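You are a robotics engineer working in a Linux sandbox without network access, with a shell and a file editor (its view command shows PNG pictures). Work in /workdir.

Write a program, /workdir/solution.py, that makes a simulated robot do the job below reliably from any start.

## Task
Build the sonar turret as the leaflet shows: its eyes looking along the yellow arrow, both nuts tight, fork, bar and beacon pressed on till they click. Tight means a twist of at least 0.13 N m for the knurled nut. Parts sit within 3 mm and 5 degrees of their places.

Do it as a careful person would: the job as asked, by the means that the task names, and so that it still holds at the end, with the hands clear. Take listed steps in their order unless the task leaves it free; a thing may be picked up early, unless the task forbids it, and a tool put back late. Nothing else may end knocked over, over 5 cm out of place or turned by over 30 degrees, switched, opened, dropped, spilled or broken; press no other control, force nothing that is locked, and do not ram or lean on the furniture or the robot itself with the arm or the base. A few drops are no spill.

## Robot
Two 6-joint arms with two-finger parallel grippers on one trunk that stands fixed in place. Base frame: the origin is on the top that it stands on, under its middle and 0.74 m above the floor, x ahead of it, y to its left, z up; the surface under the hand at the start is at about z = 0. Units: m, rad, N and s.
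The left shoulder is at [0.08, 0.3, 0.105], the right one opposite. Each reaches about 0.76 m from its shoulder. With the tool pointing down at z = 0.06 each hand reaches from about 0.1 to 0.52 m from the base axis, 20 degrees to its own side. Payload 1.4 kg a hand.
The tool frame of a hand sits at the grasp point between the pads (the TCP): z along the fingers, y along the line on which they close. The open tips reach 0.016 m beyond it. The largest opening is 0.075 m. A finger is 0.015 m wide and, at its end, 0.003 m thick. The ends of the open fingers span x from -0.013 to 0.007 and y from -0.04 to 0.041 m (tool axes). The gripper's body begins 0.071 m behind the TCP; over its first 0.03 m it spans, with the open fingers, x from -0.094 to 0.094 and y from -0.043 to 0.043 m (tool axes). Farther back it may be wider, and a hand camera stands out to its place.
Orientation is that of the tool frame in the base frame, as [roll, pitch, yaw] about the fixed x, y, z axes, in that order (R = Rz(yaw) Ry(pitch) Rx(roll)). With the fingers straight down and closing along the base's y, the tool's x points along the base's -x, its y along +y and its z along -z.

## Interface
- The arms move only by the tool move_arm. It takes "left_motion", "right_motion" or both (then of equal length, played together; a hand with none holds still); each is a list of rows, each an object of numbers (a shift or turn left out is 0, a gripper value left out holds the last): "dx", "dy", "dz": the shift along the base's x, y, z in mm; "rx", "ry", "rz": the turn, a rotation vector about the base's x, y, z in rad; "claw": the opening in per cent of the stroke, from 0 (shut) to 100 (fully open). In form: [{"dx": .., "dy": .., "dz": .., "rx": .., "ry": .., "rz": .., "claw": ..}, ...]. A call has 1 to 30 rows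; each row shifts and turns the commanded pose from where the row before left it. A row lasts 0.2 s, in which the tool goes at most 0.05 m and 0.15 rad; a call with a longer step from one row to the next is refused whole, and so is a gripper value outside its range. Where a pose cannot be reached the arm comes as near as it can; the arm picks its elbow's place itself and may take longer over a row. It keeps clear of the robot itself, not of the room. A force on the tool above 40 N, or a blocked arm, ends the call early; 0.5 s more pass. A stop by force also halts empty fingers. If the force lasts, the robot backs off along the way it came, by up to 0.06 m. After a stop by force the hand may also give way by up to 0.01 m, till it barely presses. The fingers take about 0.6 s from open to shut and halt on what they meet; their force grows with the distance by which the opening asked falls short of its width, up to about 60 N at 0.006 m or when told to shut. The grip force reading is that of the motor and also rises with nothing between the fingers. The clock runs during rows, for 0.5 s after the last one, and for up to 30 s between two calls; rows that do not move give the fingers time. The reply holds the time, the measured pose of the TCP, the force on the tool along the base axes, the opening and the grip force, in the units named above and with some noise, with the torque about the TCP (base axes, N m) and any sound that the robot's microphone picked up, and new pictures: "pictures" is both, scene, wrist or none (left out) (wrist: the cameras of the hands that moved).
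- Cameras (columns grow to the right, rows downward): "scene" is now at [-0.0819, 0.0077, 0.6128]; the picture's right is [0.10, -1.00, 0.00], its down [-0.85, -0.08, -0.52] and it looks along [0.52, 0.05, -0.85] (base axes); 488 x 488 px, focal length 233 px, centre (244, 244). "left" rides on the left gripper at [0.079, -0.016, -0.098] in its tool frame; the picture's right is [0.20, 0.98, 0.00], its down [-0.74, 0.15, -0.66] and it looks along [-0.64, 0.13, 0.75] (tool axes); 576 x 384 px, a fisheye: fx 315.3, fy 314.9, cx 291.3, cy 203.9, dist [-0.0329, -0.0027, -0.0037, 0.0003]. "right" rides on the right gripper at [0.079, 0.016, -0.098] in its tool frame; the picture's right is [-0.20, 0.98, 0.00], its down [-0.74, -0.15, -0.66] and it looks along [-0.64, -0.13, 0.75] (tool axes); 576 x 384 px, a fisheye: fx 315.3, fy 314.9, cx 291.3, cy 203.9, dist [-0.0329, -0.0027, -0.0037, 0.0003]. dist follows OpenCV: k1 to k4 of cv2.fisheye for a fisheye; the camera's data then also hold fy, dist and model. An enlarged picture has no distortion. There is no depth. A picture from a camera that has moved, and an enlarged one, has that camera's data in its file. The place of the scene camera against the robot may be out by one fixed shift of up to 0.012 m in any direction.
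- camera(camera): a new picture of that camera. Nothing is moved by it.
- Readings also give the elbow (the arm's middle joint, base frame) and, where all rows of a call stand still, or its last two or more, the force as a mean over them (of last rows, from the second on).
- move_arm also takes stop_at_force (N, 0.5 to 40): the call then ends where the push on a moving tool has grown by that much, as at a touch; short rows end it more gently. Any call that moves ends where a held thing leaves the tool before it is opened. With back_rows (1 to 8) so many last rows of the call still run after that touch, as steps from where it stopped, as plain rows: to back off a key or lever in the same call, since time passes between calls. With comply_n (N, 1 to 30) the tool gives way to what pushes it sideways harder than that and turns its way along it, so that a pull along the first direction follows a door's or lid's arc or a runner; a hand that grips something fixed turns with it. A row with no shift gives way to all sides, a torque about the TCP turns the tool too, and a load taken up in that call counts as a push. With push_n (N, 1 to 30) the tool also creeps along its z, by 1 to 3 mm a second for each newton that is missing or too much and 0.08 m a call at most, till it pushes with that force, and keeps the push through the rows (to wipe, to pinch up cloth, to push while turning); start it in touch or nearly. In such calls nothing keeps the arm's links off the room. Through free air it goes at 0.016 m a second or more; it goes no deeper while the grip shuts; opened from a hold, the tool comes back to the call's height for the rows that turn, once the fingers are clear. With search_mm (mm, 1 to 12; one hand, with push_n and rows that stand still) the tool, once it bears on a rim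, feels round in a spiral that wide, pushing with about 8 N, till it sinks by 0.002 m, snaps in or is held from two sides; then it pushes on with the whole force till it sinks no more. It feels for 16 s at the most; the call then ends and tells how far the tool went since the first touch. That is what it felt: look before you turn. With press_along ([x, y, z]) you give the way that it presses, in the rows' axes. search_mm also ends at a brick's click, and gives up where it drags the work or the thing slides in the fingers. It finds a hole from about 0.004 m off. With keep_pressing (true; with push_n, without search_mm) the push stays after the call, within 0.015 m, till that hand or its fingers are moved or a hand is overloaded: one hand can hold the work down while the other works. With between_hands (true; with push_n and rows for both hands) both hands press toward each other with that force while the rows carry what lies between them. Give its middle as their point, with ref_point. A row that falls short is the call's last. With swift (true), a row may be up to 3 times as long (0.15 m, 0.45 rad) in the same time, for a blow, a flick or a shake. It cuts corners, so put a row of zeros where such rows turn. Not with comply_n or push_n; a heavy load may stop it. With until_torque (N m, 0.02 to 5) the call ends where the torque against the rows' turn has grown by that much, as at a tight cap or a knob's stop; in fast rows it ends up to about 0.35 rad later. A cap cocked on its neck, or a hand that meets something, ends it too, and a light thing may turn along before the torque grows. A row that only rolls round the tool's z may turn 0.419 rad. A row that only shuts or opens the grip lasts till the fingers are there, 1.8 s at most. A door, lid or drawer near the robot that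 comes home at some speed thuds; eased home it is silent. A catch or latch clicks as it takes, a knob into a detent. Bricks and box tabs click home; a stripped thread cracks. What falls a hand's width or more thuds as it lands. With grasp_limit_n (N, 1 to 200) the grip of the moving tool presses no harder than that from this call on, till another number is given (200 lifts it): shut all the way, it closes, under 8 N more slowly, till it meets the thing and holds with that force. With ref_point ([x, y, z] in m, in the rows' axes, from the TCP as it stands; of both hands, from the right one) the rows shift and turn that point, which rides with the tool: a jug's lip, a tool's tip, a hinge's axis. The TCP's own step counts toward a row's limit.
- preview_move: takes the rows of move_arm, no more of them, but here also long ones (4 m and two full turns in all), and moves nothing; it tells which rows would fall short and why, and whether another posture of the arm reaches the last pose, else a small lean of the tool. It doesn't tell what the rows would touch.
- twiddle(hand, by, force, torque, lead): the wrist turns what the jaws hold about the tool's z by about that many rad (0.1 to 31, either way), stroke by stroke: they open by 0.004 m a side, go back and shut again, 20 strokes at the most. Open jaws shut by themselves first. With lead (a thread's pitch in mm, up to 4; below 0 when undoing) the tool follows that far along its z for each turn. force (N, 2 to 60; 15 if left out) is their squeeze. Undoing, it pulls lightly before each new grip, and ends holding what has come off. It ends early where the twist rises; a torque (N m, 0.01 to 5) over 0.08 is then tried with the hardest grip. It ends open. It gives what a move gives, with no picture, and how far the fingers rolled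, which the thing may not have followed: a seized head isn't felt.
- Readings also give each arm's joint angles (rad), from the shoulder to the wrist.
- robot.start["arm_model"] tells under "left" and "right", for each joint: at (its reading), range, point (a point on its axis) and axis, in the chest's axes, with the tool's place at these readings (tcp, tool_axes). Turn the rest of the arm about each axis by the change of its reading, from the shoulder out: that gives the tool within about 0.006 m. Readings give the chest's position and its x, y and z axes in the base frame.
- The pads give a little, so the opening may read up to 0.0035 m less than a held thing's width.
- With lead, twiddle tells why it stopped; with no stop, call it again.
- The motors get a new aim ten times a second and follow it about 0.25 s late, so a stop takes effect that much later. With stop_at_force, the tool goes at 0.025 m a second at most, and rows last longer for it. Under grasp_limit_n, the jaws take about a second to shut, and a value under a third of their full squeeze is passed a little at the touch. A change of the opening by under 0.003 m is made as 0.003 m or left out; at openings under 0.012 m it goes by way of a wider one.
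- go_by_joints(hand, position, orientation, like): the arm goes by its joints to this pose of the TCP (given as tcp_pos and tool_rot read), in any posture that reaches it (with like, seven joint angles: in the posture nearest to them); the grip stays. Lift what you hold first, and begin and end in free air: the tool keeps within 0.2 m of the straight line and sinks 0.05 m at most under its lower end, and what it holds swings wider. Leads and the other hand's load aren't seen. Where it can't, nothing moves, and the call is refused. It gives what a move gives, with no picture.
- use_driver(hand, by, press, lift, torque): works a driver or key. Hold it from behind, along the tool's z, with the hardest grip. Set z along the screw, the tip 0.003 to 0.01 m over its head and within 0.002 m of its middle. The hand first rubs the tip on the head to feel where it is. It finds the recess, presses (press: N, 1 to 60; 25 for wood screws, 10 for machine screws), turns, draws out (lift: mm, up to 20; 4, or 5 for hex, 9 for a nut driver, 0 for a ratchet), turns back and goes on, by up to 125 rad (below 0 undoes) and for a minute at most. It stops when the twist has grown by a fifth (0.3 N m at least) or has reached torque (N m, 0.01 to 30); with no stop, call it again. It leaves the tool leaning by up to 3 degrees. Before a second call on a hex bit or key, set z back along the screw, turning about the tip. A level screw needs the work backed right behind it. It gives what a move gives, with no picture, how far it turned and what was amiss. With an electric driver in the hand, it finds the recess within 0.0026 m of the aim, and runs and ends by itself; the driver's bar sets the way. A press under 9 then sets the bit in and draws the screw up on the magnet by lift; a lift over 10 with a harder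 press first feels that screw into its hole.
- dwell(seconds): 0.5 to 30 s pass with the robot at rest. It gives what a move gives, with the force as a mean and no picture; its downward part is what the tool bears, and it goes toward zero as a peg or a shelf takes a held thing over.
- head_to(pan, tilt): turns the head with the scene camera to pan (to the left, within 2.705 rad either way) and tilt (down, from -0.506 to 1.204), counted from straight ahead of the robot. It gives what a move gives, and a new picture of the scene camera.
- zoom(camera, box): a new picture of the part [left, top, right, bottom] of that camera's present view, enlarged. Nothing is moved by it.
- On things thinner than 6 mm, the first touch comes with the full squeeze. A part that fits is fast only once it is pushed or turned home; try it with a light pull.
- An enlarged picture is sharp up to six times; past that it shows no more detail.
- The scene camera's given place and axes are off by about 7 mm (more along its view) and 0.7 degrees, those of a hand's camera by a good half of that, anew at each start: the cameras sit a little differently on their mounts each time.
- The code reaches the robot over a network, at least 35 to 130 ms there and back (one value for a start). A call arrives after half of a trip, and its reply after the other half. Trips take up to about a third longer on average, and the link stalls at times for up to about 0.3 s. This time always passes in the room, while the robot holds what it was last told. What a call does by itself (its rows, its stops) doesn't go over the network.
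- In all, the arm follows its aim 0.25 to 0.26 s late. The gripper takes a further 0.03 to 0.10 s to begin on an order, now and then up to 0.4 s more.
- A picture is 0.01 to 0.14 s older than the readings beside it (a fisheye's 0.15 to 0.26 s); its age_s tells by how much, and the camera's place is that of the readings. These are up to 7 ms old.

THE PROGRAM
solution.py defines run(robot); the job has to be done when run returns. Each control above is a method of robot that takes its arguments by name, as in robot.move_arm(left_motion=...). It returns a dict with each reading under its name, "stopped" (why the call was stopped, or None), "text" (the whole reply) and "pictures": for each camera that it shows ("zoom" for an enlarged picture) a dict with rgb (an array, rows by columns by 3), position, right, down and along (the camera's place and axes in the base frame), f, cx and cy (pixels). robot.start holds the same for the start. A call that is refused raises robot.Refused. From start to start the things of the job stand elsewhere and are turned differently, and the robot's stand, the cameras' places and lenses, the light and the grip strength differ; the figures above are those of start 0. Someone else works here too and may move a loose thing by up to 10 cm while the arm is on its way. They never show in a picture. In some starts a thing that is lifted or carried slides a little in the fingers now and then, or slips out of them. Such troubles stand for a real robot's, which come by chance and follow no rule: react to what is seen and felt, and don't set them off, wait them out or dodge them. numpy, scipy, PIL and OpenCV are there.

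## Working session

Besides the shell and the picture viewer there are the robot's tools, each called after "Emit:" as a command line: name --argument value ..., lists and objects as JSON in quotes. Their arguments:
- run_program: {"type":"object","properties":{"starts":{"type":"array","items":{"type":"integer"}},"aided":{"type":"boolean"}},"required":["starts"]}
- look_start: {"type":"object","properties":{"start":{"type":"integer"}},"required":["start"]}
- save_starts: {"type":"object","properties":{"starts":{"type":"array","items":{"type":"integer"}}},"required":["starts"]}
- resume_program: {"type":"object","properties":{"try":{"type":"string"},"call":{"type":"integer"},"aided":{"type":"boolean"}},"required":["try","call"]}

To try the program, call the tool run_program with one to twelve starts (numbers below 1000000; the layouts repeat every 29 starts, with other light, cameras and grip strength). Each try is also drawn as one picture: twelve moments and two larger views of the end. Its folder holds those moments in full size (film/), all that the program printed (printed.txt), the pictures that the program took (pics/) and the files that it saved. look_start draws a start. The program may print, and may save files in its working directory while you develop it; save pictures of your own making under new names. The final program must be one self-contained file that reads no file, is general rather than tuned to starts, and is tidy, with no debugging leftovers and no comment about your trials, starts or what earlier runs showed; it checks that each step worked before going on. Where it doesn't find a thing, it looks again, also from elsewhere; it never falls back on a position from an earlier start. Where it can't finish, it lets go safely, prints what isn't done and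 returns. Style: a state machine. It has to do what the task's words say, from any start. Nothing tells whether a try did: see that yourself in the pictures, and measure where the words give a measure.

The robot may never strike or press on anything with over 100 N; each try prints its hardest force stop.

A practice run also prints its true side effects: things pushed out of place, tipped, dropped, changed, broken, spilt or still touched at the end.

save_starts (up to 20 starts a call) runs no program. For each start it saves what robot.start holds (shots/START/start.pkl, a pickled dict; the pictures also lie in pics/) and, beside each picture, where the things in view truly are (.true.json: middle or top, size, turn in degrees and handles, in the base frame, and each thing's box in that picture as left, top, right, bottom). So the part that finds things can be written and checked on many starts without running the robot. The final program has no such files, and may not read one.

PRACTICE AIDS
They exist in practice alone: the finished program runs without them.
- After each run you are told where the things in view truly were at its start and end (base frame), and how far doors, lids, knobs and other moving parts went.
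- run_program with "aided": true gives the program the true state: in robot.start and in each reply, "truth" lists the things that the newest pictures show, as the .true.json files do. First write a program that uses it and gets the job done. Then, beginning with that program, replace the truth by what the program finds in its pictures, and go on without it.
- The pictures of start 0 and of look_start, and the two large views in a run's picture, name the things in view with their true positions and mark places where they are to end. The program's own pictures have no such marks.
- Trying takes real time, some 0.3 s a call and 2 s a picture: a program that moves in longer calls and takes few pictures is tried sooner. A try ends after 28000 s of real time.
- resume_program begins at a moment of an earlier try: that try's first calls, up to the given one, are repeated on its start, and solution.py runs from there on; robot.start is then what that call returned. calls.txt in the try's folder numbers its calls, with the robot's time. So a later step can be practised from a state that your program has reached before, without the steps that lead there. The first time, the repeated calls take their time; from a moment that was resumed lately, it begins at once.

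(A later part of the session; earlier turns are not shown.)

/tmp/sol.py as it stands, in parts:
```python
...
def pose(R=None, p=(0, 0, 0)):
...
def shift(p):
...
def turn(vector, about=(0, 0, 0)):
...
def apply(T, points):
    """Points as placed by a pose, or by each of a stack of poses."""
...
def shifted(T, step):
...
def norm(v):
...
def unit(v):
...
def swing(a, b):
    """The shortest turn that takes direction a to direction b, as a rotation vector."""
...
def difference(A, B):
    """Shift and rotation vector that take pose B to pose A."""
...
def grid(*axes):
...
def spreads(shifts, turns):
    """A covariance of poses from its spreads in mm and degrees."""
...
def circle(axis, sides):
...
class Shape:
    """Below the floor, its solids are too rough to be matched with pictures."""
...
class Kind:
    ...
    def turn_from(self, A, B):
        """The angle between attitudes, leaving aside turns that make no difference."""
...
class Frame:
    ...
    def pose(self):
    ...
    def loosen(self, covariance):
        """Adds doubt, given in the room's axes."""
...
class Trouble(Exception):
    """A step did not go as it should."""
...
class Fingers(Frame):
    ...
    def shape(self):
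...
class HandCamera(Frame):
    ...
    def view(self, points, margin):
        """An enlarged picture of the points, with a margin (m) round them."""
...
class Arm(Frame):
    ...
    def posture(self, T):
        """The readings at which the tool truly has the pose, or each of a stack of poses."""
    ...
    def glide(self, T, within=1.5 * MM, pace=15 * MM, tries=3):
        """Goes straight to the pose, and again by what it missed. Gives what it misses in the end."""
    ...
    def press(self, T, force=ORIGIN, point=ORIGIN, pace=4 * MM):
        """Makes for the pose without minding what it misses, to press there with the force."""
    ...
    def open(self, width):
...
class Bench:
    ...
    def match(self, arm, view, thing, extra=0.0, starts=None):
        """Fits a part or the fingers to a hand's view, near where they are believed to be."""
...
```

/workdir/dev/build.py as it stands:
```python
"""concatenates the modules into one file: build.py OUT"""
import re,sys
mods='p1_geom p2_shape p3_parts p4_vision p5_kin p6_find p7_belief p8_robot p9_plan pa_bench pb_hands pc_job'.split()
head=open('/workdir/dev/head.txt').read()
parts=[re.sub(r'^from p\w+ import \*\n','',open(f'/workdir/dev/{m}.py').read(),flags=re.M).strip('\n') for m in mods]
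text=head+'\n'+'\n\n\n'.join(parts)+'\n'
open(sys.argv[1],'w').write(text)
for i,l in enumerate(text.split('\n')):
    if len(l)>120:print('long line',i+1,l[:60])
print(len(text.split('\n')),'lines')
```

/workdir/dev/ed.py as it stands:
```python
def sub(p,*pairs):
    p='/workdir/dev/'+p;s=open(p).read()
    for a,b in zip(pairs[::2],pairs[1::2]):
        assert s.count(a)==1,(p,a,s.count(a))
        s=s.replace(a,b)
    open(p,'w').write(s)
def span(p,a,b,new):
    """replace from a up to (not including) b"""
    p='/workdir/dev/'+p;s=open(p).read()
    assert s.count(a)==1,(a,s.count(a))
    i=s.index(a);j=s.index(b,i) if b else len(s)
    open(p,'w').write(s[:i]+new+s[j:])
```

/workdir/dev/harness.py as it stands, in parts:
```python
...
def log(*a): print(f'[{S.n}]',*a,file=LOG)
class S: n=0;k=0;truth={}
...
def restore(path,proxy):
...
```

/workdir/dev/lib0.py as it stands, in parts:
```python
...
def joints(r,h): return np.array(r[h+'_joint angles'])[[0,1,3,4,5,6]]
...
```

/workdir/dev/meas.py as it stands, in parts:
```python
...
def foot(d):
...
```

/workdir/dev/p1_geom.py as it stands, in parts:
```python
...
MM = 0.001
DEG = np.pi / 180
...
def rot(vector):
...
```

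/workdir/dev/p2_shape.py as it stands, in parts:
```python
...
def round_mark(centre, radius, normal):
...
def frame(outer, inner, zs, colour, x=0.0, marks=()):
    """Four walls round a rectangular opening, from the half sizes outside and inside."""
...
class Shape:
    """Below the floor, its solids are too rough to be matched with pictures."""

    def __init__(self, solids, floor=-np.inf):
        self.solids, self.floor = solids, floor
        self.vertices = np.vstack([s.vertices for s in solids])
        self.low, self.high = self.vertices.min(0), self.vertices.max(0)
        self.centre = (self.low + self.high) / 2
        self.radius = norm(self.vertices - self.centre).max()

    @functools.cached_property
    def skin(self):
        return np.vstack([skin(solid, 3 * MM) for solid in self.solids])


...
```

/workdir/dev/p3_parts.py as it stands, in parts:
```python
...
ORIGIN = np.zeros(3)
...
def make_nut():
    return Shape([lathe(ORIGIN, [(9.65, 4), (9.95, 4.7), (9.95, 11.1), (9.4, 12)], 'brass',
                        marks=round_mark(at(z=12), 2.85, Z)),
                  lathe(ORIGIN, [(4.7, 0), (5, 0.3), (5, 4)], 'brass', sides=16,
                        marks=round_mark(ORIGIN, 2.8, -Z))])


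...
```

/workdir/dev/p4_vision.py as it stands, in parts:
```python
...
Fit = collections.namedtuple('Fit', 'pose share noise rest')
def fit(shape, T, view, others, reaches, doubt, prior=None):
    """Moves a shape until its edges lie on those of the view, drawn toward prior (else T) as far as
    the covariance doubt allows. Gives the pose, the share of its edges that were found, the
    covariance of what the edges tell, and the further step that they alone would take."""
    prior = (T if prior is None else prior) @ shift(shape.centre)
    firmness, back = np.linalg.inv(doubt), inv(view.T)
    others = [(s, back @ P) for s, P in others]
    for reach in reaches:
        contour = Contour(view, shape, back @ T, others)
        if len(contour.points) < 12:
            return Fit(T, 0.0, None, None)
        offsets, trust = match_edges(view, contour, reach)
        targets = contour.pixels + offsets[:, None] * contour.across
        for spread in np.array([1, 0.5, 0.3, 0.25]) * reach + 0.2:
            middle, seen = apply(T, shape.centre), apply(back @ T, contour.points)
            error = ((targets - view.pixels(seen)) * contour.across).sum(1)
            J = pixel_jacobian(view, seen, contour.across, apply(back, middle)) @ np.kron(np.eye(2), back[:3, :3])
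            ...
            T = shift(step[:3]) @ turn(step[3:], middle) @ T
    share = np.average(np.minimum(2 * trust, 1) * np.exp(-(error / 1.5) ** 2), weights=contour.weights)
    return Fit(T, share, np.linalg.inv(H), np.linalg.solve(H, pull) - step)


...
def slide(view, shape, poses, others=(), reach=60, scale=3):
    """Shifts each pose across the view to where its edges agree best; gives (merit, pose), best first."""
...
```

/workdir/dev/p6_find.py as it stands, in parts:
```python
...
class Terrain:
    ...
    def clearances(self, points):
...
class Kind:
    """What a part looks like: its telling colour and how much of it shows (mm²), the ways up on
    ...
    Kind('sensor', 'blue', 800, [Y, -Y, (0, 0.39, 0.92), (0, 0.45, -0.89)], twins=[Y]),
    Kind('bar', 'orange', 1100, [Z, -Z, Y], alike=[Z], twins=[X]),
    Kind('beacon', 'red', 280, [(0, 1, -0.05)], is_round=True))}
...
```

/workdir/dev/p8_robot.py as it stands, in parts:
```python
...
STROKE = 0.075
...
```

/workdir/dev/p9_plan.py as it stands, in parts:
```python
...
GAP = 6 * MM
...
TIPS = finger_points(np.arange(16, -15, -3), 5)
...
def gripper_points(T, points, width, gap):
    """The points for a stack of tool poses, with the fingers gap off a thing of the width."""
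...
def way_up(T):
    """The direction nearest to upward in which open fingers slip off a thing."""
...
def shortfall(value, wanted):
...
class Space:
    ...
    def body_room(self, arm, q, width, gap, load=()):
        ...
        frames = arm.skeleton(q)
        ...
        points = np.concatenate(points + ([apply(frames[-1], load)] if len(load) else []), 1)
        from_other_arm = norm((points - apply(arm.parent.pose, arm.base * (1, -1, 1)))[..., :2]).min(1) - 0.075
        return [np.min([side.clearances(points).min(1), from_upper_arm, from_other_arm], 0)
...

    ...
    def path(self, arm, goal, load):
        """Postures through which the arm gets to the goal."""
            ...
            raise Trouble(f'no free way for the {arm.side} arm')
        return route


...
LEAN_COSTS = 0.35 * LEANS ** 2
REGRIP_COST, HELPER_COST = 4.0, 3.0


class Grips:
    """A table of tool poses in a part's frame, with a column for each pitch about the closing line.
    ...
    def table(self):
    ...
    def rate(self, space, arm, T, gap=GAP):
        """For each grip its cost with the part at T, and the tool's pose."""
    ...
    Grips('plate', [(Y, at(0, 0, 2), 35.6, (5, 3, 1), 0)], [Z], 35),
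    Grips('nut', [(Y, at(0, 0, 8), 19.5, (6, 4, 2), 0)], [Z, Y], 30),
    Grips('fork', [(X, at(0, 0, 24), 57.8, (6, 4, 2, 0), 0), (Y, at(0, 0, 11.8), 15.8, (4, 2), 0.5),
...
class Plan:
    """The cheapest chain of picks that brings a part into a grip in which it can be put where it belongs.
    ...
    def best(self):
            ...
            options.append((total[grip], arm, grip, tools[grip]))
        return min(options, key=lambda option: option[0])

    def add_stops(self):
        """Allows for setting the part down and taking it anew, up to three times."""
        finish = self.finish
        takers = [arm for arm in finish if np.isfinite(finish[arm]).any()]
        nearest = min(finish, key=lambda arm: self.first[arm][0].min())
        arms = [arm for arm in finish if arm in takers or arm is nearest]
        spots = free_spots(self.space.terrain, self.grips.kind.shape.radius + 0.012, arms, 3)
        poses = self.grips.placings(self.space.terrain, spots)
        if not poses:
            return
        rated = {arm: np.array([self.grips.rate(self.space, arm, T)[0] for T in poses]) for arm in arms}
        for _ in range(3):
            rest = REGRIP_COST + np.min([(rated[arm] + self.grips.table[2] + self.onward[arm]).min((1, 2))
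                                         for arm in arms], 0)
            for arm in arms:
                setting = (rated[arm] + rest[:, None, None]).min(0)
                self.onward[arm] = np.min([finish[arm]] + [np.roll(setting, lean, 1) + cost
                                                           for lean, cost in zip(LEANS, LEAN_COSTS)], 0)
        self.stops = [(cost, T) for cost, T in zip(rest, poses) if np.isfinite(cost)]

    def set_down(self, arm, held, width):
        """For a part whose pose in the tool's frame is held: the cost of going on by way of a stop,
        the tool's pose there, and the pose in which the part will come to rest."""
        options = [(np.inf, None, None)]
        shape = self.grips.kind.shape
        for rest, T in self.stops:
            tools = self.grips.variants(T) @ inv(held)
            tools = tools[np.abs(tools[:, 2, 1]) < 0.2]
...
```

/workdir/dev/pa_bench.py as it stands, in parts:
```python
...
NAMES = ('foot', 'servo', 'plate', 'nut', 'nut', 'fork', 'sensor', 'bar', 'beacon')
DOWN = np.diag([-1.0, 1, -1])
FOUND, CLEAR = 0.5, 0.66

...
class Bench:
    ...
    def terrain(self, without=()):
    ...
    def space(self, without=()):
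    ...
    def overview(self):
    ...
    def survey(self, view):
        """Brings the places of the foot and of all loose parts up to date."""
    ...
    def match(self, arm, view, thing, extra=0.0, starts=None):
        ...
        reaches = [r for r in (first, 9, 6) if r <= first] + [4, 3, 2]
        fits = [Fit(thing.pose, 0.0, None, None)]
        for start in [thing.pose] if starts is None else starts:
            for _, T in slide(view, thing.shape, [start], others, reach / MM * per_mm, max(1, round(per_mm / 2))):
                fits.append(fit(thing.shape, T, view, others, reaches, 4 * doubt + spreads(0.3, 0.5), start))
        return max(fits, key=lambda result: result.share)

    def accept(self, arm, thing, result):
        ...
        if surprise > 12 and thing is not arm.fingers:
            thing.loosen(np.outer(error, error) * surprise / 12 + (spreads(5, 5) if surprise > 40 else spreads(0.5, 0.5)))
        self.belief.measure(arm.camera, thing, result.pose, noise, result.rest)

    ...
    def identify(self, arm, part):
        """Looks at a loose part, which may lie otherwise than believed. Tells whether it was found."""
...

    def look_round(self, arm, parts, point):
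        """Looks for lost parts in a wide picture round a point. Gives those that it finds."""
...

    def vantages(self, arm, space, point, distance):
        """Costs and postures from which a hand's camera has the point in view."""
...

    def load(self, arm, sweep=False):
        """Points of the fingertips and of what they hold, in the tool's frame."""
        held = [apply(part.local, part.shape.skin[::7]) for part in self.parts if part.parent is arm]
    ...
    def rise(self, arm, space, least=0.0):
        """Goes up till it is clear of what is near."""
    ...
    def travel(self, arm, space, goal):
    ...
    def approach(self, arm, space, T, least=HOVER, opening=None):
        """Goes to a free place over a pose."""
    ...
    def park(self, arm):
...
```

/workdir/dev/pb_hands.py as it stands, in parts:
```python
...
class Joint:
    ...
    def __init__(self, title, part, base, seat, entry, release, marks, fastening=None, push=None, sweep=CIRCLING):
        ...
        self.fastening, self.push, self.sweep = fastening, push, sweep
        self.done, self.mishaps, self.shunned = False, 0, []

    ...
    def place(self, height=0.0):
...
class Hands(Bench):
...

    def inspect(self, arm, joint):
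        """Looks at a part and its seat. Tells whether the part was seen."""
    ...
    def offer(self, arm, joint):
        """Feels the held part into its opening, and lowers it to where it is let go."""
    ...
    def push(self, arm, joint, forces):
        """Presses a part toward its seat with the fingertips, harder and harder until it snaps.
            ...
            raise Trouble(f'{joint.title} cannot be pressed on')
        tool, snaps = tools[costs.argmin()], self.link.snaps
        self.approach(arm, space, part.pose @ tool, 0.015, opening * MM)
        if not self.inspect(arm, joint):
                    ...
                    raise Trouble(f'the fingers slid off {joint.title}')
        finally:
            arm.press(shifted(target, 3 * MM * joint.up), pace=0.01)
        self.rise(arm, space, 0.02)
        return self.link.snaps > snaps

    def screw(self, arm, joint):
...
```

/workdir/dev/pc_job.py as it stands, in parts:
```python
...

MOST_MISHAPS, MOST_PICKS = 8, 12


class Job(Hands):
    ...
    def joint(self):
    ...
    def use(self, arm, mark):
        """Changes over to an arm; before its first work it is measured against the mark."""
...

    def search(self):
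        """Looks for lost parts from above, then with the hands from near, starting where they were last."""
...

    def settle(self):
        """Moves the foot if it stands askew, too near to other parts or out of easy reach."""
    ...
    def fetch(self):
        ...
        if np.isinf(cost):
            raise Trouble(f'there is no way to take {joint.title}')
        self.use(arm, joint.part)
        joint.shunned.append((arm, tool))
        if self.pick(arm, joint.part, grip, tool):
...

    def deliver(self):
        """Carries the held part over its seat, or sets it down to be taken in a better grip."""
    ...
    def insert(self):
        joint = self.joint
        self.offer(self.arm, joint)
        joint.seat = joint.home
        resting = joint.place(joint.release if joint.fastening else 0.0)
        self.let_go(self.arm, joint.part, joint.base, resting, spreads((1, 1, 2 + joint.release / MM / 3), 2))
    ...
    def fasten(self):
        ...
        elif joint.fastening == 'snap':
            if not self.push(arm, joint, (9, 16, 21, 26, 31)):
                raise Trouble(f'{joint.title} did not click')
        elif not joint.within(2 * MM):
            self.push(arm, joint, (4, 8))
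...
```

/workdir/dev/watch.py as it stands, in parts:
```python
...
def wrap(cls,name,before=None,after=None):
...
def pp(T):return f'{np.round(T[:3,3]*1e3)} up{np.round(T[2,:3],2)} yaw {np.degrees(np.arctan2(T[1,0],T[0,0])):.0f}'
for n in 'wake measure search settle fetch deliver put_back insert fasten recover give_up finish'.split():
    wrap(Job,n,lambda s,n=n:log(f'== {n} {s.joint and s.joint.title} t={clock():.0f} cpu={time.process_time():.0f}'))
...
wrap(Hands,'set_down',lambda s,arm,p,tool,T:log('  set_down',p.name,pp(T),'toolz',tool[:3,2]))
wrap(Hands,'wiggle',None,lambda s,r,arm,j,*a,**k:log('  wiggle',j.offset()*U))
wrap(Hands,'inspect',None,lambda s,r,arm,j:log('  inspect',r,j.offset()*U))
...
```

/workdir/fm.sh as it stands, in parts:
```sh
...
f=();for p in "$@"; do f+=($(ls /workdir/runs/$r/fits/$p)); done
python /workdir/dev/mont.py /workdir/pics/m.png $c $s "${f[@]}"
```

```bash
cd /workdir/dev; cat > e.py <<'EOF'
from ed import *
sub('p6_find.py',"Kind('bar', 'orange', 1100, [Z, -Z, Y]","Kind('bar', 'orange', 1100, [Z, Y]")
sub('p9_plan.py',"19.5, (6, 4, 2), 0)], [Z, Y], 30)","19.5, (6, 4, 2, 0, -2), 0)], [Z, Y], 30)")
sub('p2_shape.py','''    """Below the floor, its solids are too rough to be matched with pictures."""

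    def __init__(self, solids, floor=-np.inf):
        self.solids, self.floor = solids, floor
''','''    """Its solids may be off the true thing by slack. Below the floor, they are too rough for matching pictures."""

    def __init__(self, solids, floor=-np.inf, slack=0.0):
        self.solids, self.floor, self.slack = solids, floor, slack
''')
sub('p3_parts.py',"marks=round_mark(ORIGIN, 2.8, -Z))])","marks=round_mark(ORIGIN, 2.8, -Z))], slack=0.15 * MM)")
sub('p4_vision.py','''    for reach in reaches:
        contour = Contour''','''    slack = shape.slack * view.f / norm(apply(back @ T, shape.centre))
    for reach in np.add(reaches, round(slack)):
        contour = Contour''',"np.exp(-(error / 1.5) ** 2)","np.exp(-(error / (1.5 + slack)) ** 2)")
sub('pa_bench.py','''        fits = [Fit(thing.pose, 0.0, None, None)]
        for start in [thing.pose] if starts is None else starts:
            for _, T in slide(view, thing.shape, [start], others, reach / MM * per_mm, max(1, round(per_mm / 2))):
                fits.append(fit(thing.shape, T, view, others, reaches, 4 * doubt + spreads(0.3, 0.5), start))
        return max(fits, key=lambda result: result.share)
''','''        best = Fit(thing.pose, 0.0, None, None)
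        for way, start in itertools.product((reach, 1.5 * MM), [thing.pose] if starts is None else starts):
            if way < reach and best.share > CLEAR:
                break
            for _, T in slide(view, thing.shape, [start], others, way / MM * per_mm, max(1, round(per_mm / 2))):
                result = fit(thing.shape, T, view, others, reaches, 4 * doubt + spreads(0.3, 0.5), start)
                best = max(best, result, key=lambda result: result.share)
        return best
''','''            thing.loosen(np.outer(error, error) * surprise / 12 + (spreads(5, 5) if surprise > 40 else spreads(0.5, 0.5)))
''','''            all_round = 5 if surprise > 40 else 0.5
            thing.loosen(np.outer(error, error) * surprise / 12 + spreads(all_round, all_round))
''')
span('pa_bench.py','    def vantages(','    def load(','''    def vantages(self, arm, space, point, distance, offsets=((0, 0),)):
        """Costs and postures from which a hand's camera sees the point, at offsets from the tool's axis."""
        attitudes = [rot(yaw * Z) @ rot(pitch * Y) @ DOWN
                     for yaw, pitch in grid(range(0, 360, 30), (15, 0, -20, -40)) * DEG]
        tools = np.array([pose(R, point - R @ (*offset, distance)) for offset in offsets for R in attitudes])
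        costs = space.costs(arm, shifted(tools, -0.015 * Z), STROKE, 0.015)
        costs += 20 * np.repeat(norm(offsets), len(attitudes))
        sight_lines = point + (apply(tools, arm.camera.local[None, :3, 3]) - point) * np.linspace(0.2, 1, 12)[:, None]
        usable = np.isfinite(costs) & (space.terrain.clearances(sight_lines).min(1) > 0)
        return costs[usable], arm.posture(tools[usable])

''')
sub('pa_bench.py','''        """Points of the fingertips and of what they hold, in the tool's frame."""''','''        """Points of the fingertips, with sweep at any opening, and of what they hold, in the tool's frame."""''')
sub('p9_plan.py',"min(1) - 0.075","min(1) - 0.06")
sub('pb_hands.py',"self.done, self.mishaps, self.shunned = False, 0, []","self.done, self.clicked, self.shunned = False, False, []")
EOF
python e.py; sed -n '/def push/,/def screw/p' pb_hands.py | head -5
```

```text
    def push(self, arm, joint, forces):
        """Presses a part toward its seat with the fingertips, harder and harder until it snaps.
        The wrist stands right over the spot, where it does not give way."""
        part, (spot, opening, yaws), space = joint.part, joint.push, self.space()
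        tools = []
```

```bash
cd /workdir/dev; cat > e.py <<'EOF'
from ed import *
sub('p9_plan.py','''REGRIP_COST, HELPER_COST = 4.0, 3.0
''','''REGRIP_COST, HELPER_COST = 4.0, 3.0
DOWN = np.diag([-1.0, 1, -1])
SHUT, SHOVE_GAP = 2 * MM, 11 * MM
''','''        return min(options, key=lambda option: option[0])

    def add_stops''','''        return min(options, key=lambda option: option[0])

    def shove(self, crowded, T):
        """For a part at T that cannot be taken: the cost of going on by shoving it, the arm, the tool's pose
        behind it and the way. crowded is the space with the part in it."""
        grips, space = self.grips, self.space
        points, middle = apply(T, grips.kind.shape.skin), apply(T, grips.kind.shape.centre)
        leans = np.vstack([ORIGIN] + [angle * DEG * circle(Z, 12) for angle in (15, 30, 42)])
        tools = np.array([pose(rot(lean) @ rot(yaw * DEG * Z) @ DOWN) @ shift(-at(1.1, 0, 16) * MM)
                          for lean in leans for yaw in range(0, 360, 30)])
        tools[:, 2, 3] += points[:, 2].min() + 2.5 * MM - gripper_points(tools, TIPS, SHUT, 0)[..., 2].min(1)
        options = [(np.inf, None, None, None)]
        for heading, arm in itertools.product(circle(Z, 16), self.first):
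            in_line = np.abs((points - middle) @ np.cross(Z, heading)) < 8 * MM
            back = ((middle - points[in_line]) @ heading).max() + SHOVE_GAP
            starts = shifted(tools, middle * (1, 1, 0) - back * heading)
            costs = crowded.costs(arm, starts, SHUT, 0, 0.02)
            for way in np.arange(0.015, 0.08, 0.015)[:, None] * heading:
                starts, costs = starts[np.isfinite(costs)], costs[np.isfinite(costs)]
                if not len(costs) or space.terrain.clearances(points + way).min() < -2 * MM:
                    break
                costs = np.maximum(costs, space.costs(arm, shifted(starts, way), SHUT, 0, 0.02))
                there = space.terrain.rest(grips.kind.shape, shifted(T, way))
                rest = min((grips.rate(space, taker, there)[0] + grips.table[2] + self.onward[taker]).min()
                           for taker in self.first)
                options.append((costs.min() + rest + 5 * norm(way), arm, starts[costs.argmin()], way))
        return min(options, key=lambda option: option[0])

    def add_stops''')
sub('pa_bench.py','DOWN = np.diag([-1.0, 1, -1])\n','',
'''        usable = np.isfinite(costs) & (space''','''        usable = np.isfinite(costs) & (tools[:, 2, 3] > point[2] + 0.06) & (space''',
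'''    def look_round(''','''    def confirm(self, arm, part):
        """Tells whether a loose part is seen to lie just as it was believed to."""
        T, middle = part.pose, part.middle
        return (self.identify(arm, part) and norm(part.middle - middle) < 5 * MM
                and part.kind.turn_from(part.pose, T) < 10 * DEG)

    def look_round(''')
sub('pa_bench.py','''        usable = np.isfinite(costs) & (tools[:, 2, 3] > point[2] + 0.06) & (space.terrain.clearances(sight_lines).min(1) > 0)
''','''        usable = np.isfinite(costs) & (tools[:, 2, 3] > point[2] + 0.06)
        usable &= space.terrain.clearances(sight_lines).min(1) > 0
''')
sub('pb_hands.py','''    def inspect(''','''    def shove(self, arm, part, tool, way):
        """From over the tool's pose, brings the shut fingertips down behind a part and moves it along."""
        arm.glide(shifted(tool, way_up(tool) * 0.015), 2 * MM, 0.02, 2)
        arm.glide(tool, 1.5 * MM, 8 * MM, 2)
        part.put(self.room, shifted(part.pose, way), spreads((6, 6, 1), (3, 3, 15)))
        arm.glide(shifted(tool, way + unit(way) * SHOVE_GAP / 2), pace=6 * MM, tries=1)
        arm.glide(shifted(tool, way), tries=1)
        self.rise(arm, self.space(), 0.03)

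    def inspect(''',
'''        tool, snaps = tools[costs.argmin()], self.link.snaps
''','''        tool, snaps = tools[costs.argmin()], self.link.snaps
''',
'''        finally:
            arm.press(shifted(target, 3 * MM * joint.up), pace=0.01)
        self.rise(arm, space, 0.02)
        return self.link.snaps > snaps
''','''        finally:
            joint.clicked = self.link.snaps > snaps
            arm.press(shifted(target, 3 * MM * joint.up), pace=0.01)
        self.rise(arm, space, 0.02)
''')
span('pc_job.py','    def search(self):','    def settle(self):','''    def visit(self, spot):
        """Takes a hand's camera to where it sees the spot. Tells whether it did."""
        space = self.space()
        for arm in [self.arm] if self.held else self.arms:
            costs, postures = self.vantages(arm, space, spot, 0.11, ASIDE)
            if len(costs):
                self.park(self.arms[arm is self.left])
                self.arm = arm
                self.travel(arm, space, postures[costs.argmin()])
                return True
        return False

    def search(self):
        """Looks for lost parts from above, then with the hands from near, starting where they were last."""
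        sought = self.joint.part if self.foot.known else self.foot
        last = (sought if norm(sought.pose[:3, 3]) else self.foot).middle
        self.park(self.arm)
        self.survey(self.overview())
        spots = apply(self.board, grid(np.linspace(-0.33, 0.33, 7), np.linspace(-0.27, 0.1, 4), (0.015,)))
        for spot in sorted([*spots, at(*last[:2], 0.015)], key=lambda spot: norm(spot - last)):
            lost = [part for part in self.parts if not part.parent]
            if not lost or self.searched and sought.known:
                break
            if self.visit(spot):
                self.look_round(self.arm, lost, spot)
        self.searched = True
        if not sought.known:
            self.mishaps += 2
            raise Trouble(f'the {sought.name} is nowhere to be seen')
        return self.choose

''')
sub('pc_job.py','MOST_MISHAPS, MOST_PICKS = 8, 12\n','MOST_MISHAPS, MOST_PICKS = 8, 14\nASIDE = ((0, 0), (0.05, 0), (0.03, 0.07), (0.03, -0.07), (-0.07, 0))\n',
'''            raise Trouble(f'there is no way to take {joint.title}')
        self.use(arm, joint.part)
''','''            return self.dislodge
        self.use(arm, joint.part)
''','''    def deliver(self):''','''    def dislodge(self):
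        """Looks from near at a part that no hand can take, and shoves it to where one can."""
        part = self.joint.part
        if self.visit(part.middle) and not self.confirm(self.arm, part):
            return self.choose
        middle = part.middle
        cost, arm, tool, way = self.plan.shove(self.space(), part.pose)
        if np.isinf(cost):
            self.mishaps += 2
            raise Trouble(f'there is no way to take {self.joint.title}')
        self.use(arm, part)
        self.approach(arm, self.space(), tool, opening=SHUT)
        if self.confirm(arm, part):
            self.shove(arm, part, shifted(tool, (part.middle - middle) * (1, 1, 0)), way)
            self.identify(arm, part)
        return self.choose

    def deliver(self):''',
'''            if not self.push(arm, joint, (9, 16, 21, 26, 31)):
                raise Trouble(f'{joint.title} did not click')
''','''            if not joint.clicked:
                self.push(arm, joint, (9, 16, 21, 26, 31))
            if not joint.clicked:
                raise Trouble(f'{joint.title} did not click')
''','''        self.offer(self.arm, joint)
        joint.seat = joint.home
''','''        self.offer(self.arm, joint)
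        joint.seat, joint.clicked = joint.home, False
''')
sub('watch.py',"settle fetch deliver","settle fetch dislodge deliver",
"wrap(Hands,'wiggle'","wrap(Hands,'shove',lambda s,arm,p,tool,way:log('  shove',p.name,way*1e3,'toolz',tool[:3,2]))\nwrap(Hands,'wiggle'")
sub('harness.py',"    return r\nBench.match","""    if thing is not arm.fingers and (r.share<0.6 or os.environ.get('KEEP')==thing.name) and S.k%1==0 and len(glob.glob('fits/*.pk'))<12:
        pickle.dump((view.rgb,view.f,view.centre,view.T,view.bias,thing.name,thing.pose,r.pose),open(f'fits/{S.n:03d}_{S.k%10}{thing.name}.pk','wb'))
    return r\nBench.match""")
EOF
python e.py; cat > t1.py <<'EOF'
import sys,os;sys.path.insert(0,'/workdir/dev');os.chdir('/tmp')
from watch import *
job=restore('/workdir/runs/048_start7/ck_289*',None)
j=job.joint;arm=job.left
j.part.put(job.room,shift((.115,.337,0)),spreads(1,1))
for jt in [job.joints[3],job.joints[4],job.joints[5]]:
    space=job.space([jt.part]);t=time.time()
    placing = jt.grips.rate(space, job.left, job.foot.pose@shift((0,0,.065))@jt.home if jt.base is not job.foot else jt.place(jt.release), GAP / 2)[0]
    plan=Plan(jt.grips, space, {job.left: placing, job.right: placing + np.inf},jt.part.pose)
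    print(jt.title,plan.best()[0],time.time()-t)
    c,a,tool,way=plan.shove(job.space(),jt.part.pose)
    print('  shove',c,a and (a.side,tool[:3,2],way*1e3,a.posture(tool)),time.time()-t)
    cs,ps=job.vantages(arm,job.space(),jt.part.middle,.11,ASIDE);print('  vantages',len(cs),cs.min() if len(cs) else 0)
job=restore('/workdir/runs/048_start3/ck_256*',None)
jt=job.joint;space=job.space([jt.part]);t=time.time()
placing = jt.grips.rate(space, job.left, jt.place(jt.release), GAP / 2)[0]
plan=Plan(jt.grips, space, {job.left: placing, job.right: placing + np.inf},jt.part.pose)
print(jt.title,pp(jt.part.pose),plan.best()[0],plan.best()[2],time.time()-t)
EOF
OMP_NUM_THREADS=1 python t1.py
```

```text
the second nut inf 3.9948551654815674
  shove 7.295948065580884 ('left', array([-0.58, -0.33, -0.74]), array([ 0., 45.,  0.]), array([ 0.22,  0.04,  0.89,  1.38, -0.17,  1.84])) 7.736957550048828
  vantages 19 2.281700241301901
the fork 12.796956342861478 1.9018733501434326
  shove inf None 2.6004626750946045
  vantages 36 1.5385220145208043
the sensor inf 1.598616123199463
  shove inf None 1.9992852210998535
  vantages 20 2.3836305381697676
the second nut [300. 515.  10.] up[-0.08  1.    0.  ] yaw -34 1.0979854502814903 (np.int64(2), np.int64(7)) 0.5196249485015869
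```

```bash
cd /workdir/dev; cat > t1.py <<'EOF'
import sys,os;sys.path.insert(0,'/workdir/dev');os.chdir('/tmp')
from watch import *
job=restore('/workdir/runs/048_start7/ck_289*',None)
j=job.joint;arm=job.left
for k in (3,4):
    job.joints[k].part.put(job.joints[k].base,job.joints[k].place(),spreads(1,1))
for jt in [job.joints[5]]:
    space=job.space([jt.part]);t=time.time()
    placing = jt.grips.rate(space, job.left, jt.place(jt.release), GAP / 2)[0]
    plan=Plan(jt.grips, space, {job.left: placing, job.right: placing + np.inf},jt.part.pose)
    print(jt.title,plan.best()[0],time.time()-t,placing.min(),[plan.onward[a].min() for a in job.arms])
    c,a,tool,way=plan.shove(job.space(),jt.part.pose)
    print('  shove',c,a and (a.side,tool[:3,2],way*1e3,a.posture(tool)),time.time()-t)
    h=job.terrain().heights[400:700,850:1200]
    cv2.imwrite('/workdir/pics/m.png',cv2.resize(np.clip(h[::-1,::-1]*6000,0,255).astype(np.uint8),None,fx=2,fy=2))
job=restore('/workdir/runs/048_start3/ck_256*',None)
jt=job.joint;space=job.space([jt.part]);t=time.time()
T=space.terrain.rest(jt.part.shape,pose(rot(np.pi*X),jt.part.middle))
placing = jt.grips.rate(space, job.left, jt.place(jt.release), GAP / 2)[0]
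plan=Plan(jt.grips, space, {job.left: placing, job.right: placing + np.inf},T)
print(jt.title,pp(T),plan.best()[0],plan.best()[2],time.time()-t)
EOF
OMP_NUM_THREADS=1 python t1.py
```

```text
the sensor inf 1.550821304321289 0.8304322749090154 [np.float64(0.8304322749090154), np.float64(inf)]
  shove inf None 2.0691726207733154
the second nut [296. 510.  12.] up[ 0.  0. -1.] yaw 0 10.813345136356132 (np.int64(9), np.int64(19)) 4.1460466384887695
```

View /workdir/pics/m.png

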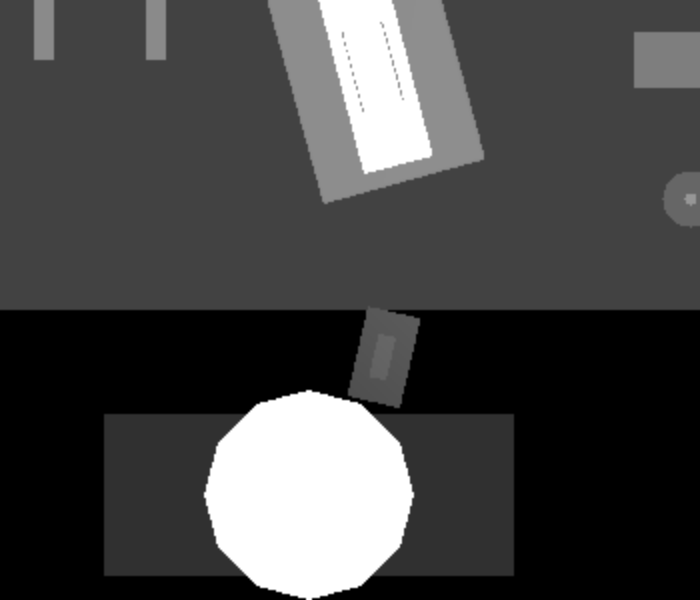

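```bash
cd /workdir/dev; cat > t1.py <<'EOF'
import sys,os;sys.path.insert(0,'/workdir/dev');os.chdir('/tmp')
from watch import *
job=restore('/workdir/runs/048_start7/ck_289*',None)
j=job.joint;arm=job.left
for k in (3,4):
    job.joints[k].part.put(job.joints[k].base,job.joints[k].place(),spreads(1,1))
jt=job.joints[5]
space=job.space([jt.part]);crowded=job.space();grips=jt.grips;T=jt.part.pose
placing = jt.grips.rate(space, job.left, jt.place(jt.release), GAP / 2)[0]
plan=Plan(jt.grips, space, {job.left: placing, job.right: placing + np.inf},jt.part.pose)
print(len(plan.stops),np.isfinite(plan.onward[arm]).sum(),np.isfinite(placing).sum())
points, middle = apply(T, grips.kind.shape.skin), apply(T, grips.kind.shape.centre)
leans = np.vstack([ORIGIN] + [angle * DEG * circle(Z, 12) for angle in (15, 30, 42)])
tools = np.array([pose(rot(lean) @ rot(yaw * DEG * Z) @ DOWN) @ shift(-at(1.1, 0, 16) * MM)
                  for lean in leans for yaw in range(0, 360, 30)])
tools[:, 2, 3] += points[:, 2].min() + 2.5 * MM - gripper_points(tools, TIPS, SHUT, 0)[..., 2].min(1)
print(points[:,2].min())
for heading in circle(Z,16):
    in_line = np.abs((points - middle) @ np.cross(Z, heading)) < 8 * MM
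    back = ((middle - points[in_line]) @ heading).max() + SHOVE_GAP
    starts = shifted(tools, middle * (1, 1, 0) - back * heading)
    costs = crowded.costs(arm, starts, SHUT, 0, 0.02)
    o=[]
    for L in (.015,.03,.045,.06,.075,.1):
        there = space.terrain.rest(grips.kind.shape, shifted(T, heading*L))
        o.append((np.maximum(costs,space.costs(arm, shifted(starts, heading*L), SHUT, 0, 0.02)).min().round(1),(1e3*space.terrain.clearances(points + heading*L).min()).round(),(grips.rate(space, arm, there)[0] + grips.table[2]).min().round(1)))
    print(heading,costs.min().round(2),np.array(o).ravel())
EOF
OMP_NUM_THREADS=1 python t1.py
```

```text
72 257 43
0.0
[1. 0. 0.] inf [  inf -10.    inf   inf -11.    1.1   inf -11.    0.1   inf -11.    2.9   inf -57.    1.6   inf -70.    0.7]
[0.92 0.38 0.  ] inf [  inf -10.    inf   inf -11.    1.7   inf -11.    1.4   inf -11.    4.9   inf -23.    inf   inf -23.    2.4]
[0.71 0.71 0.  ] 2.46 [  2.5 -10.    inf   2.5 -10.    inf   4.4 -11.    inf   inf -11.    1.    inf -11.    0.6   inf -11.    0. ]
[0.38 0.92 0.  ] 0.38 [  1.  -10.    inf   1.7 -10.    inf   1.8 -10.    inf   inf -10.    inf   inf -11.    inf   inf -11.    inf]
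[0. 1. 0.] 0.38 [   1.  -158.     inf    1.7 -170.     inf    2.4 -166.     inf    inf -158.     inf    inf    0.     inf    inf    0.     inf]
[-0.38  0.92  0.  ] 0.18 [   0.4 -170.     inf    2.5 -170.     inf    inf -170.     inf    inf -170.     inf    inf -170.     inf    inf -160.     inf]
[-0.71  0.71  0.  ] inf [  inf -170.   inf   inf -170.   inf   inf -170.   inf   inf -170.   inf   inf -170.   inf   inf -170.   inf]
[-0.92  0.38  0.  ] inf [  inf -170.   inf   inf -170.   inf   inf -170.   inf   inf -170.   inf   inf -170.   inf   inf -170.   inf]
[-1.  0.  0.] inf [  inf -170.   inf   inf -170.   inf   inf -170.   inf   inf -170.   inf   inf -170.   inf   inf -170.   inf]
[-0.92 -0.38  0.  ] inf [  inf -158.   inf   inf -170.   inf   inf -170.   inf   inf -170.   inf   inf -158.   inf   inf   -8.   inf]
[-0.71 -0.71  0.  ] inf [   inf -158.     inf    inf -158.     inf    inf   -8.     inf    inf   -8.     inf    inf   -8.     inf    inf   -8.     0.9]
[-0.38 -0.92  0.  ] 3.95 [inf  0. inf inf -8. inf inf -8. inf inf -8. inf inf -8.  1. inf  0.  0.]
[-0. -1.  0.] 4.31 [4.3 0.  inf inf 0.  inf inf 0.  inf inf 0.  inf inf 0.  1.4 inf 0.  0. ]
[ 0.38 -0.92  0.  ] 5.0 [  inf -10.    inf   inf -10.    inf   inf -10.    0.7   inf -10.    0.    inf -11.    0.    inf -11.    0. ]
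[ 0.71 -0.71  0.  ] inf [  inf -10.    inf   inf -10.    0.9   inf -11.    0.    inf -11.    0.    inf -11.    0.    inf -11.    0. ]
[ 0.92 -0.38  0.  ] inf [  inf -10.    inf   inf -11.    0.9   inf -11.    0.    inf -11.    0.1   inf -11.    2.4   inf -23.    0.1]
```

```bash
cd /workdir/dev; cat > e.py <<'EOF'
from ed import *
span('p9_plan.py','    def shove(self','    def add_stops','''    def shove(self, crowded, T):
        """For a part at T that cannot be taken: the cost of going on by shoving it, the arm, and the tool's poses
        behind it before and after. crowded is the space with the part in it. Where no shove makes the part free
        to take, one that gets it away from the arm's base is best."""
        grips, space, shape = self.grips, self.space, self.grips.kind.shape
        points, middle = apply(T, shape.skin), apply(T, shape.centre)
        leans = np.vstack([ORIGIN] + [angle * DEG * circle(Z, 12) for angle in (15, 30, 42)])
        tools = np.array([pose(rot(lean) @ rot(yaw * DEG * Z) @ DOWN) @ shift(-at(1.1, 0, 16) * MM)
                          for lean in leans for yaw in range(0, 360, 30)])
        tools[:, 2, 3] += points[:, 2].min() + 2.5 * MM - gripper_points(tools, TIPS, SHUT, 0)[..., 2].min(1)
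        options = [(np.inf, None, None, None)]
        for heading, arm in itertools.product(circle(Z, 16), self.first):
            in_line = np.abs((points - middle) @ np.cross(Z, heading)) < 8 * MM
            tip = middle * (1, 1, 0) - heading * (((middle - points[in_line]) @ heading).max() + SHOVE_GAP)
            base, starts = apply(arm.parent.pose, arm.base) * (1, 1, 0), shifted(tools, tip)
            costs = crowded.costs(arm, starts, SHUT, 0, 0.02)
            for way in np.arange(0.015, 0.1, 0.015)[:, None] * heading:
                starts, costs = starts[np.isfinite(costs)], costs[np.isfinite(costs)]
                if not len(costs) or space.terrain.clearances(points + way).min() < -2 * MM:
                    break
                reach = tip + way + heading * SHOVE_GAP / 2
                ends = shifted(turn(swing(tip - base, reach - base), tip) @ starts, reach - tip)
                costs = np.maximum(costs, space.costs(arm, ends, SHUT, 0, 0.02))
                there = space.terrain.rest(shape, shifted(T, way))
                rest = min(30 + 30 * shortfall(norm((middle + way - base)[:2]), 0.15),
                           *((grips.rate(space, taker, there)[0] + grips.table[2] + self.onward[taker]).min()
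                             for taker in self.first))
                options.append((costs.min() + rest + 5 * norm(way), arm, starts[costs.argmin()], ends[costs.argmin()]))
        return min(options, key=lambda option: option[0])

''')
span('pb_hands.py','    def shove(self','    def inspect(','''    def shove(self, arm, part, start, end):
        """From over the start, brings the shut fingertips down behind a part and moves it along."""
        way = difference(end, start)[:3]
        arm.glide(shifted(start, way_up(start) * 0.015), 2 * MM, 0.02, 2)
        arm.glide(start, 1.5 * MM, 8 * MM, 2)
        part.put(self.room, shifted(part.pose, way - unit(way) * SHOVE_GAP / 2), spreads((6, 6, 1), (3, 3, 15)))
        arm.glide(end, pace=6 * MM, tries=1)
        arm.glide(shifted(end, -unit(way) * SHOVE_GAP / 2), tries=1)
        self.rise(arm, self.space(), 0.03)

''')
sub('pc_job.py','cost, arm, tool, way = self.plan.shove','cost, arm, start, end = self.plan.shove',
'self.space(), tool, opening=SHUT)','self.space(), start, opening=SHUT)',
'self.shove(arm, part, shifted(tool, (part.middle - middle) * (1, 1, 0)), way)','self.shove(arm, part, *shifted(np.array([start, end]), (part.middle - middle) * (1, 1, 0)))')
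sub('watch.py',"lambda s,arm,p,tool,way:log('  shove',p.name,way*1e3,","lambda s,arm,p,tool,end:log('  shove',p.name,difference(end,tool)*U,")
EOF
python e.py; cat > t1.py <<'EOF'
import sys,os;sys.path.insert(0,'/workdir/dev');os.chdir('/tmp')
from watch import *
job=restore('/workdir/runs/048_start7/ck_289*',None)
j=job.joint;arm=job.left
j.part.put(job.room,shift((.115,.337,0)),spreads(1,1))
for jt in job.joints[3:6]:
    space=job.space([jt.part]);t=time.time()
    placing = jt.grips.rate(space, job.left, jt.place(jt.release), GAP / 2)[0]
    plan=Plan(jt.grips, space, {job.left: placing, job.right: placing + np.inf},jt.part.pose)
    print(jt.title,plan.best()[:3],time.time()-t)
    c,a,tool,end=plan.shove(job.space(),jt.part.pose)
    print('  shove',c,a and (a.side,tool[:3,2],difference(end,tool)*U,a.posture(tool)),time.time()-t)
    jt.part.put(jt.base,jt.place(),spreads(1,1))
EOF
OMP_NUM_THREADS=1 python t1.py
```

```text
the second nut (np.float64(inf), <p8_robot.Arm object at 0x7f11f9bbcc20>, (np.int64(0), np.int64(0))) 4.108560085296631
  shove 6.1112298836646595 ('left', array([-0.58, -0.33, -0.74]), array([-4.3 , 70.18,  0.  , -0.  , -0.  , 35.78]), array([ 0.22,  0.04,  0.89,  1.38, -0.17,  1.84])) 8.554630041122437
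the fork (np.float64(12.796956342861478), <p8_robot.Arm object at 0x7f11f9b7f4d0>, (np.int64(6), np.int64(40))) 1.8696825504302979
  shove 30.172464529168973 ('right', array([ 0.  ,  0.5 , -0.87]), array([ 0.04, 20.5 ,  0.  ,  0.  , -0.  ,  0.35]), array([ 1.41,  0.42,  0.16,  0.43,  0.08, -0.14])) 2.543903350830078
the sensor (np.float64(inf), <p8_robot.Arm object at 0x7f11f9bbcc20>, (np.int64(0), np.int64(0))) 1.46144700050354
  shove 47.74712898992045 ('left', array([-0.43, -0.25, -0.87]), array([ -6.78, -20.87,   0.  ,  -0.  ,  -0.  , -14.85]), array([ 0.45, -0.03,  0.94,  1.2 , -0.01, -1.14])) 1.9264919757843018
```

```bash
cd /workdir/dev; cat > e.py <<'EOF'
from ed import *
sub('p9_plan.py',"""                rest = min(30 + 30 * shortfall(norm((middle + way - base)[:2]), 0.15),
""","""                rest = min(30 + 30 * shortfall(min(norm((middle + way - b)[:2]) for b in bases.values()), 0.15),
""","""            base, starts = apply(arm.parent.pose, arm.base) * (1, 1, 0), shifted(tools, tip)
""","""            starts = shifted(tools, tip)
""","swing(tip - base, reach - base)","swing(tip - bases[arm], reach - bases[arm])",
"""        options = [(np.inf, None, None, None)]
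""","""        bases = {arm: apply(arm.parent.pose, arm.base) * (1, 1, 0) for arm in self.first}
        options = [(np.inf, None, None, None)]
""","away from the arm's base","away from the arms' bases")
EOF
python e.py
```

```text
(no output)
```

Emit:
run_program --starts '[7,3,1,5]'

```text
start 7: the program ran to its end; ended at 975 s after 631 calls; force stops 0; side effects: none; picture: runs/049_start7/film.png
truly, at the start (base frame, m): turret foot middle [0.327, 0.287, 0.041], turned 10.0 degrees; blue pan servo middle [0.257, 0.528, 0.01], turned 34.0 degrees; clamp plate middle [0.292, 0.405, 0.025], turned -90.0 degrees; sonar sensor middle [0.129, 0.264, 0.008], turned -12.0 degrees; knurled nut middle [0.337, 0.202, 0.017], turned 20.0 degrees; sensor fork middle [0.125, 0.196, 0.01], turned 74.0 degrees; top bar middle [0.393, 0.406, 0.019], turned -91.0 degrees; red beacon middle [0.111, 0.054, 0.009], turned 21.0 degrees; leaflet middle [0.518, 0.245, 0.133], turned -90.0 degrees; turret parts board middle [0.287, 0.245, 0.013], turned -90.0 degrees
truly, at the end (base frame, m): turret foot middle [0.286, 0.273, 0.041], turned 15.0 degrees; blue pan servo middle [0.276, 0.271, 0.049], turned 15.0 degrees; clamp plate middle [0.276, 0.271, 0.057], turned -165.0 degrees; sonar sensor middle [0.129, 0.264, 0.008], turned -12.0 degrees; knurled nut middle [0.315, 0.281, 0.065], turned -12.0 degrees; sensor fork middle [0.092, 0.538, 0.007], turned 149.0 degrees; top bar middle [0.393, 0.406, 0.019], turned -92.0 degrees; red beacon middle [0.111, 0.054, 0.009], turned 21.0 degrees
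the first nut withstood 0.31 N m
the second nut withstood 0.30 N m
fetch: the right hand does not see the fork
search: the right arm fell short
deliver: the left arm was stopped: stopped in row 25 (left hand): the held thing left the tool; the commanded pose is now the measured one
fetch: the fingers do not get round the fork
fetch: the fingers do not get round the fork
fetch: the fingers do not get round the fork
fetch: the fingers do not get round the fork
fetch: the fingers do not get round the fork
fetch: the fingers do not get round the fork
Not done: the fork, the sensor, the bar, the beacon.

start 3: the program ran to its end; ended at 828 s after 459 calls; force stops 0; side effects: none; picture: runs/049_start3/film.png
truly, at the start (base frame, m): turret foot middle [0.269, 0.24, 0.041], turned -86.0 degrees; blue pan servo middle [0.145, 0.125, 0.01], turned -90.0 degrees; clamp plate middle [0.307, 0.404, 0.025], turned -86.0 degrees; sonar sensor middle [0.168, 0.315, 0.017], turned -20.0 degrees; knurled nut middle [0.311, 0.52, 0.006], turned 109.0 degrees; knurled nut middle [0.349, 0.154, 0.017], turned 117.0 degrees; sensor fork middle [0.345, 0.075, 0.023], turned 154.0 degrees; top bar middle [0.367, 0.328, 0.019], turned 117.0 degrees; red beacon middle [0.285, 0.02, 0.02], turned 149.0 degrees; leaflet middle [0.544, 0.261, 0.133], turned -86.0 degrees; turret parts board middle [0.313, 0.244, 0.013], turned -86.0 degrees
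truly, at the end (base frame, m): turret foot middle [0.293, 0.222, 0.041], turned 45.0 degrees; blue pan servo middle [0.286, 0.215, 0.049], turned 45.0 degrees; clamp plate middle [0.285, 0.215, 0.057], turned -135.0 degrees; sonar sensor middle [0.168, 0.315, 0.016], turned -23.0 degrees; knurled nut middle [0.314, 0.243, 0.065], turned 122.0 degrees; knurled nut middle [0.258, 0.187, 0.065], turned 62.0 degrees; sensor fork middle [0.293, 0.222, 0.089], turned 46.0 degrees; top bar middle [0.368, 0.328, 0.019], turned 117.0 degrees; red beacon middle [0.284, 0.02, 0.02], turned 149.0 degrees
the first nut withstood 0.44 N m
the second nut withstood 0.39 N m
dislodge: there is no way to take the sensor
dislodge: there is no way to take the sensor
dislodge: there is no way to take the sensor
Not done: the sensor, the bar, the beacon.

start 1: the simulator could not run this start; take another

start 5: the program ran to its end; ended at 1007 s after 587 calls; force stops 0; side effects: none; picture: runs/049_start5/film.png
truly, at the start (base frame, m): turret foot middle [0.225, 0.171, 0.036], turned -62.0 degrees; blue pan servo middle [0.335, -0.013, 0.034], turned 20.0 degrees; clamp plate middle [0.457, 0.186, 0.025], turned -135.0 degrees; sonar sensor middle [0.098, 0.049, 0.008], turned 44.0 degrees; knurled nut middle [0.32, 0.115, 0.017], turned -42.0 degrees; knurled nut middle [0.286, 0.249, 0.006], turned -167.0 degrees; sensor fork middle [0.165, -0.091, 0.02], turned -45.0 degrees; top bar middle [0.355, 0.195, 0.019], turned -138.0 degrees; red beacon middle [0.432, 0.093, 0.02], turned -74.0 degrees; turret parts board middle [0.341, 0.077, 0.013], turned -135.0 degrees; leaflet middle [0.504, -0.087, 0.133], turned -135.0 degrees; teal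 club t-shirt middle [0.695, 0.439, 0.043], its own corners (two of the hem, then the upper outer ends) [[0.779, 0.532, 0.009], [0.692, 0.413, 0.002], [0.69, 0.582, 0.003], [0.797, 0.453, 0.001]], the middle of its top edge [0.583, 0.367, 0.011], 13% lying open
truly, at the end (base frame, m): turret foot middle [0.324, 0.376, 0.03], turned 45.0 degrees; blue pan servo middle [0.317, 0.369, 0.038], turned 45.0 degrees; clamp plate middle [0.316, 0.369, 0.046], turned -135.0 degrees; sonar sensor middle [0.327, 0.373, 0.082], turned 45.0 degrees; knurled nut middle [0.289, 0.341, 0.054], turned -78.0 degrees; knurled nut middle [0.346, 0.397, 0.054], turned 171.0 degrees; sensor fork middle [0.324, 0.376, 0.078], turned 45.0 degrees; top bar middle [0.324, 0.376, 0.105], turned -135.0 degrees; red beacon middle [0.324, 0.376, 0.122], turned 128.0 degrees
settle: the left arm was stopped: stopped in row 4 (left hand): the held thing left the tool; the commanded pose is now the measured one
the first nut withstood 0.42 N m
the second nut withstood 0.31 N m
The turret is built.
```

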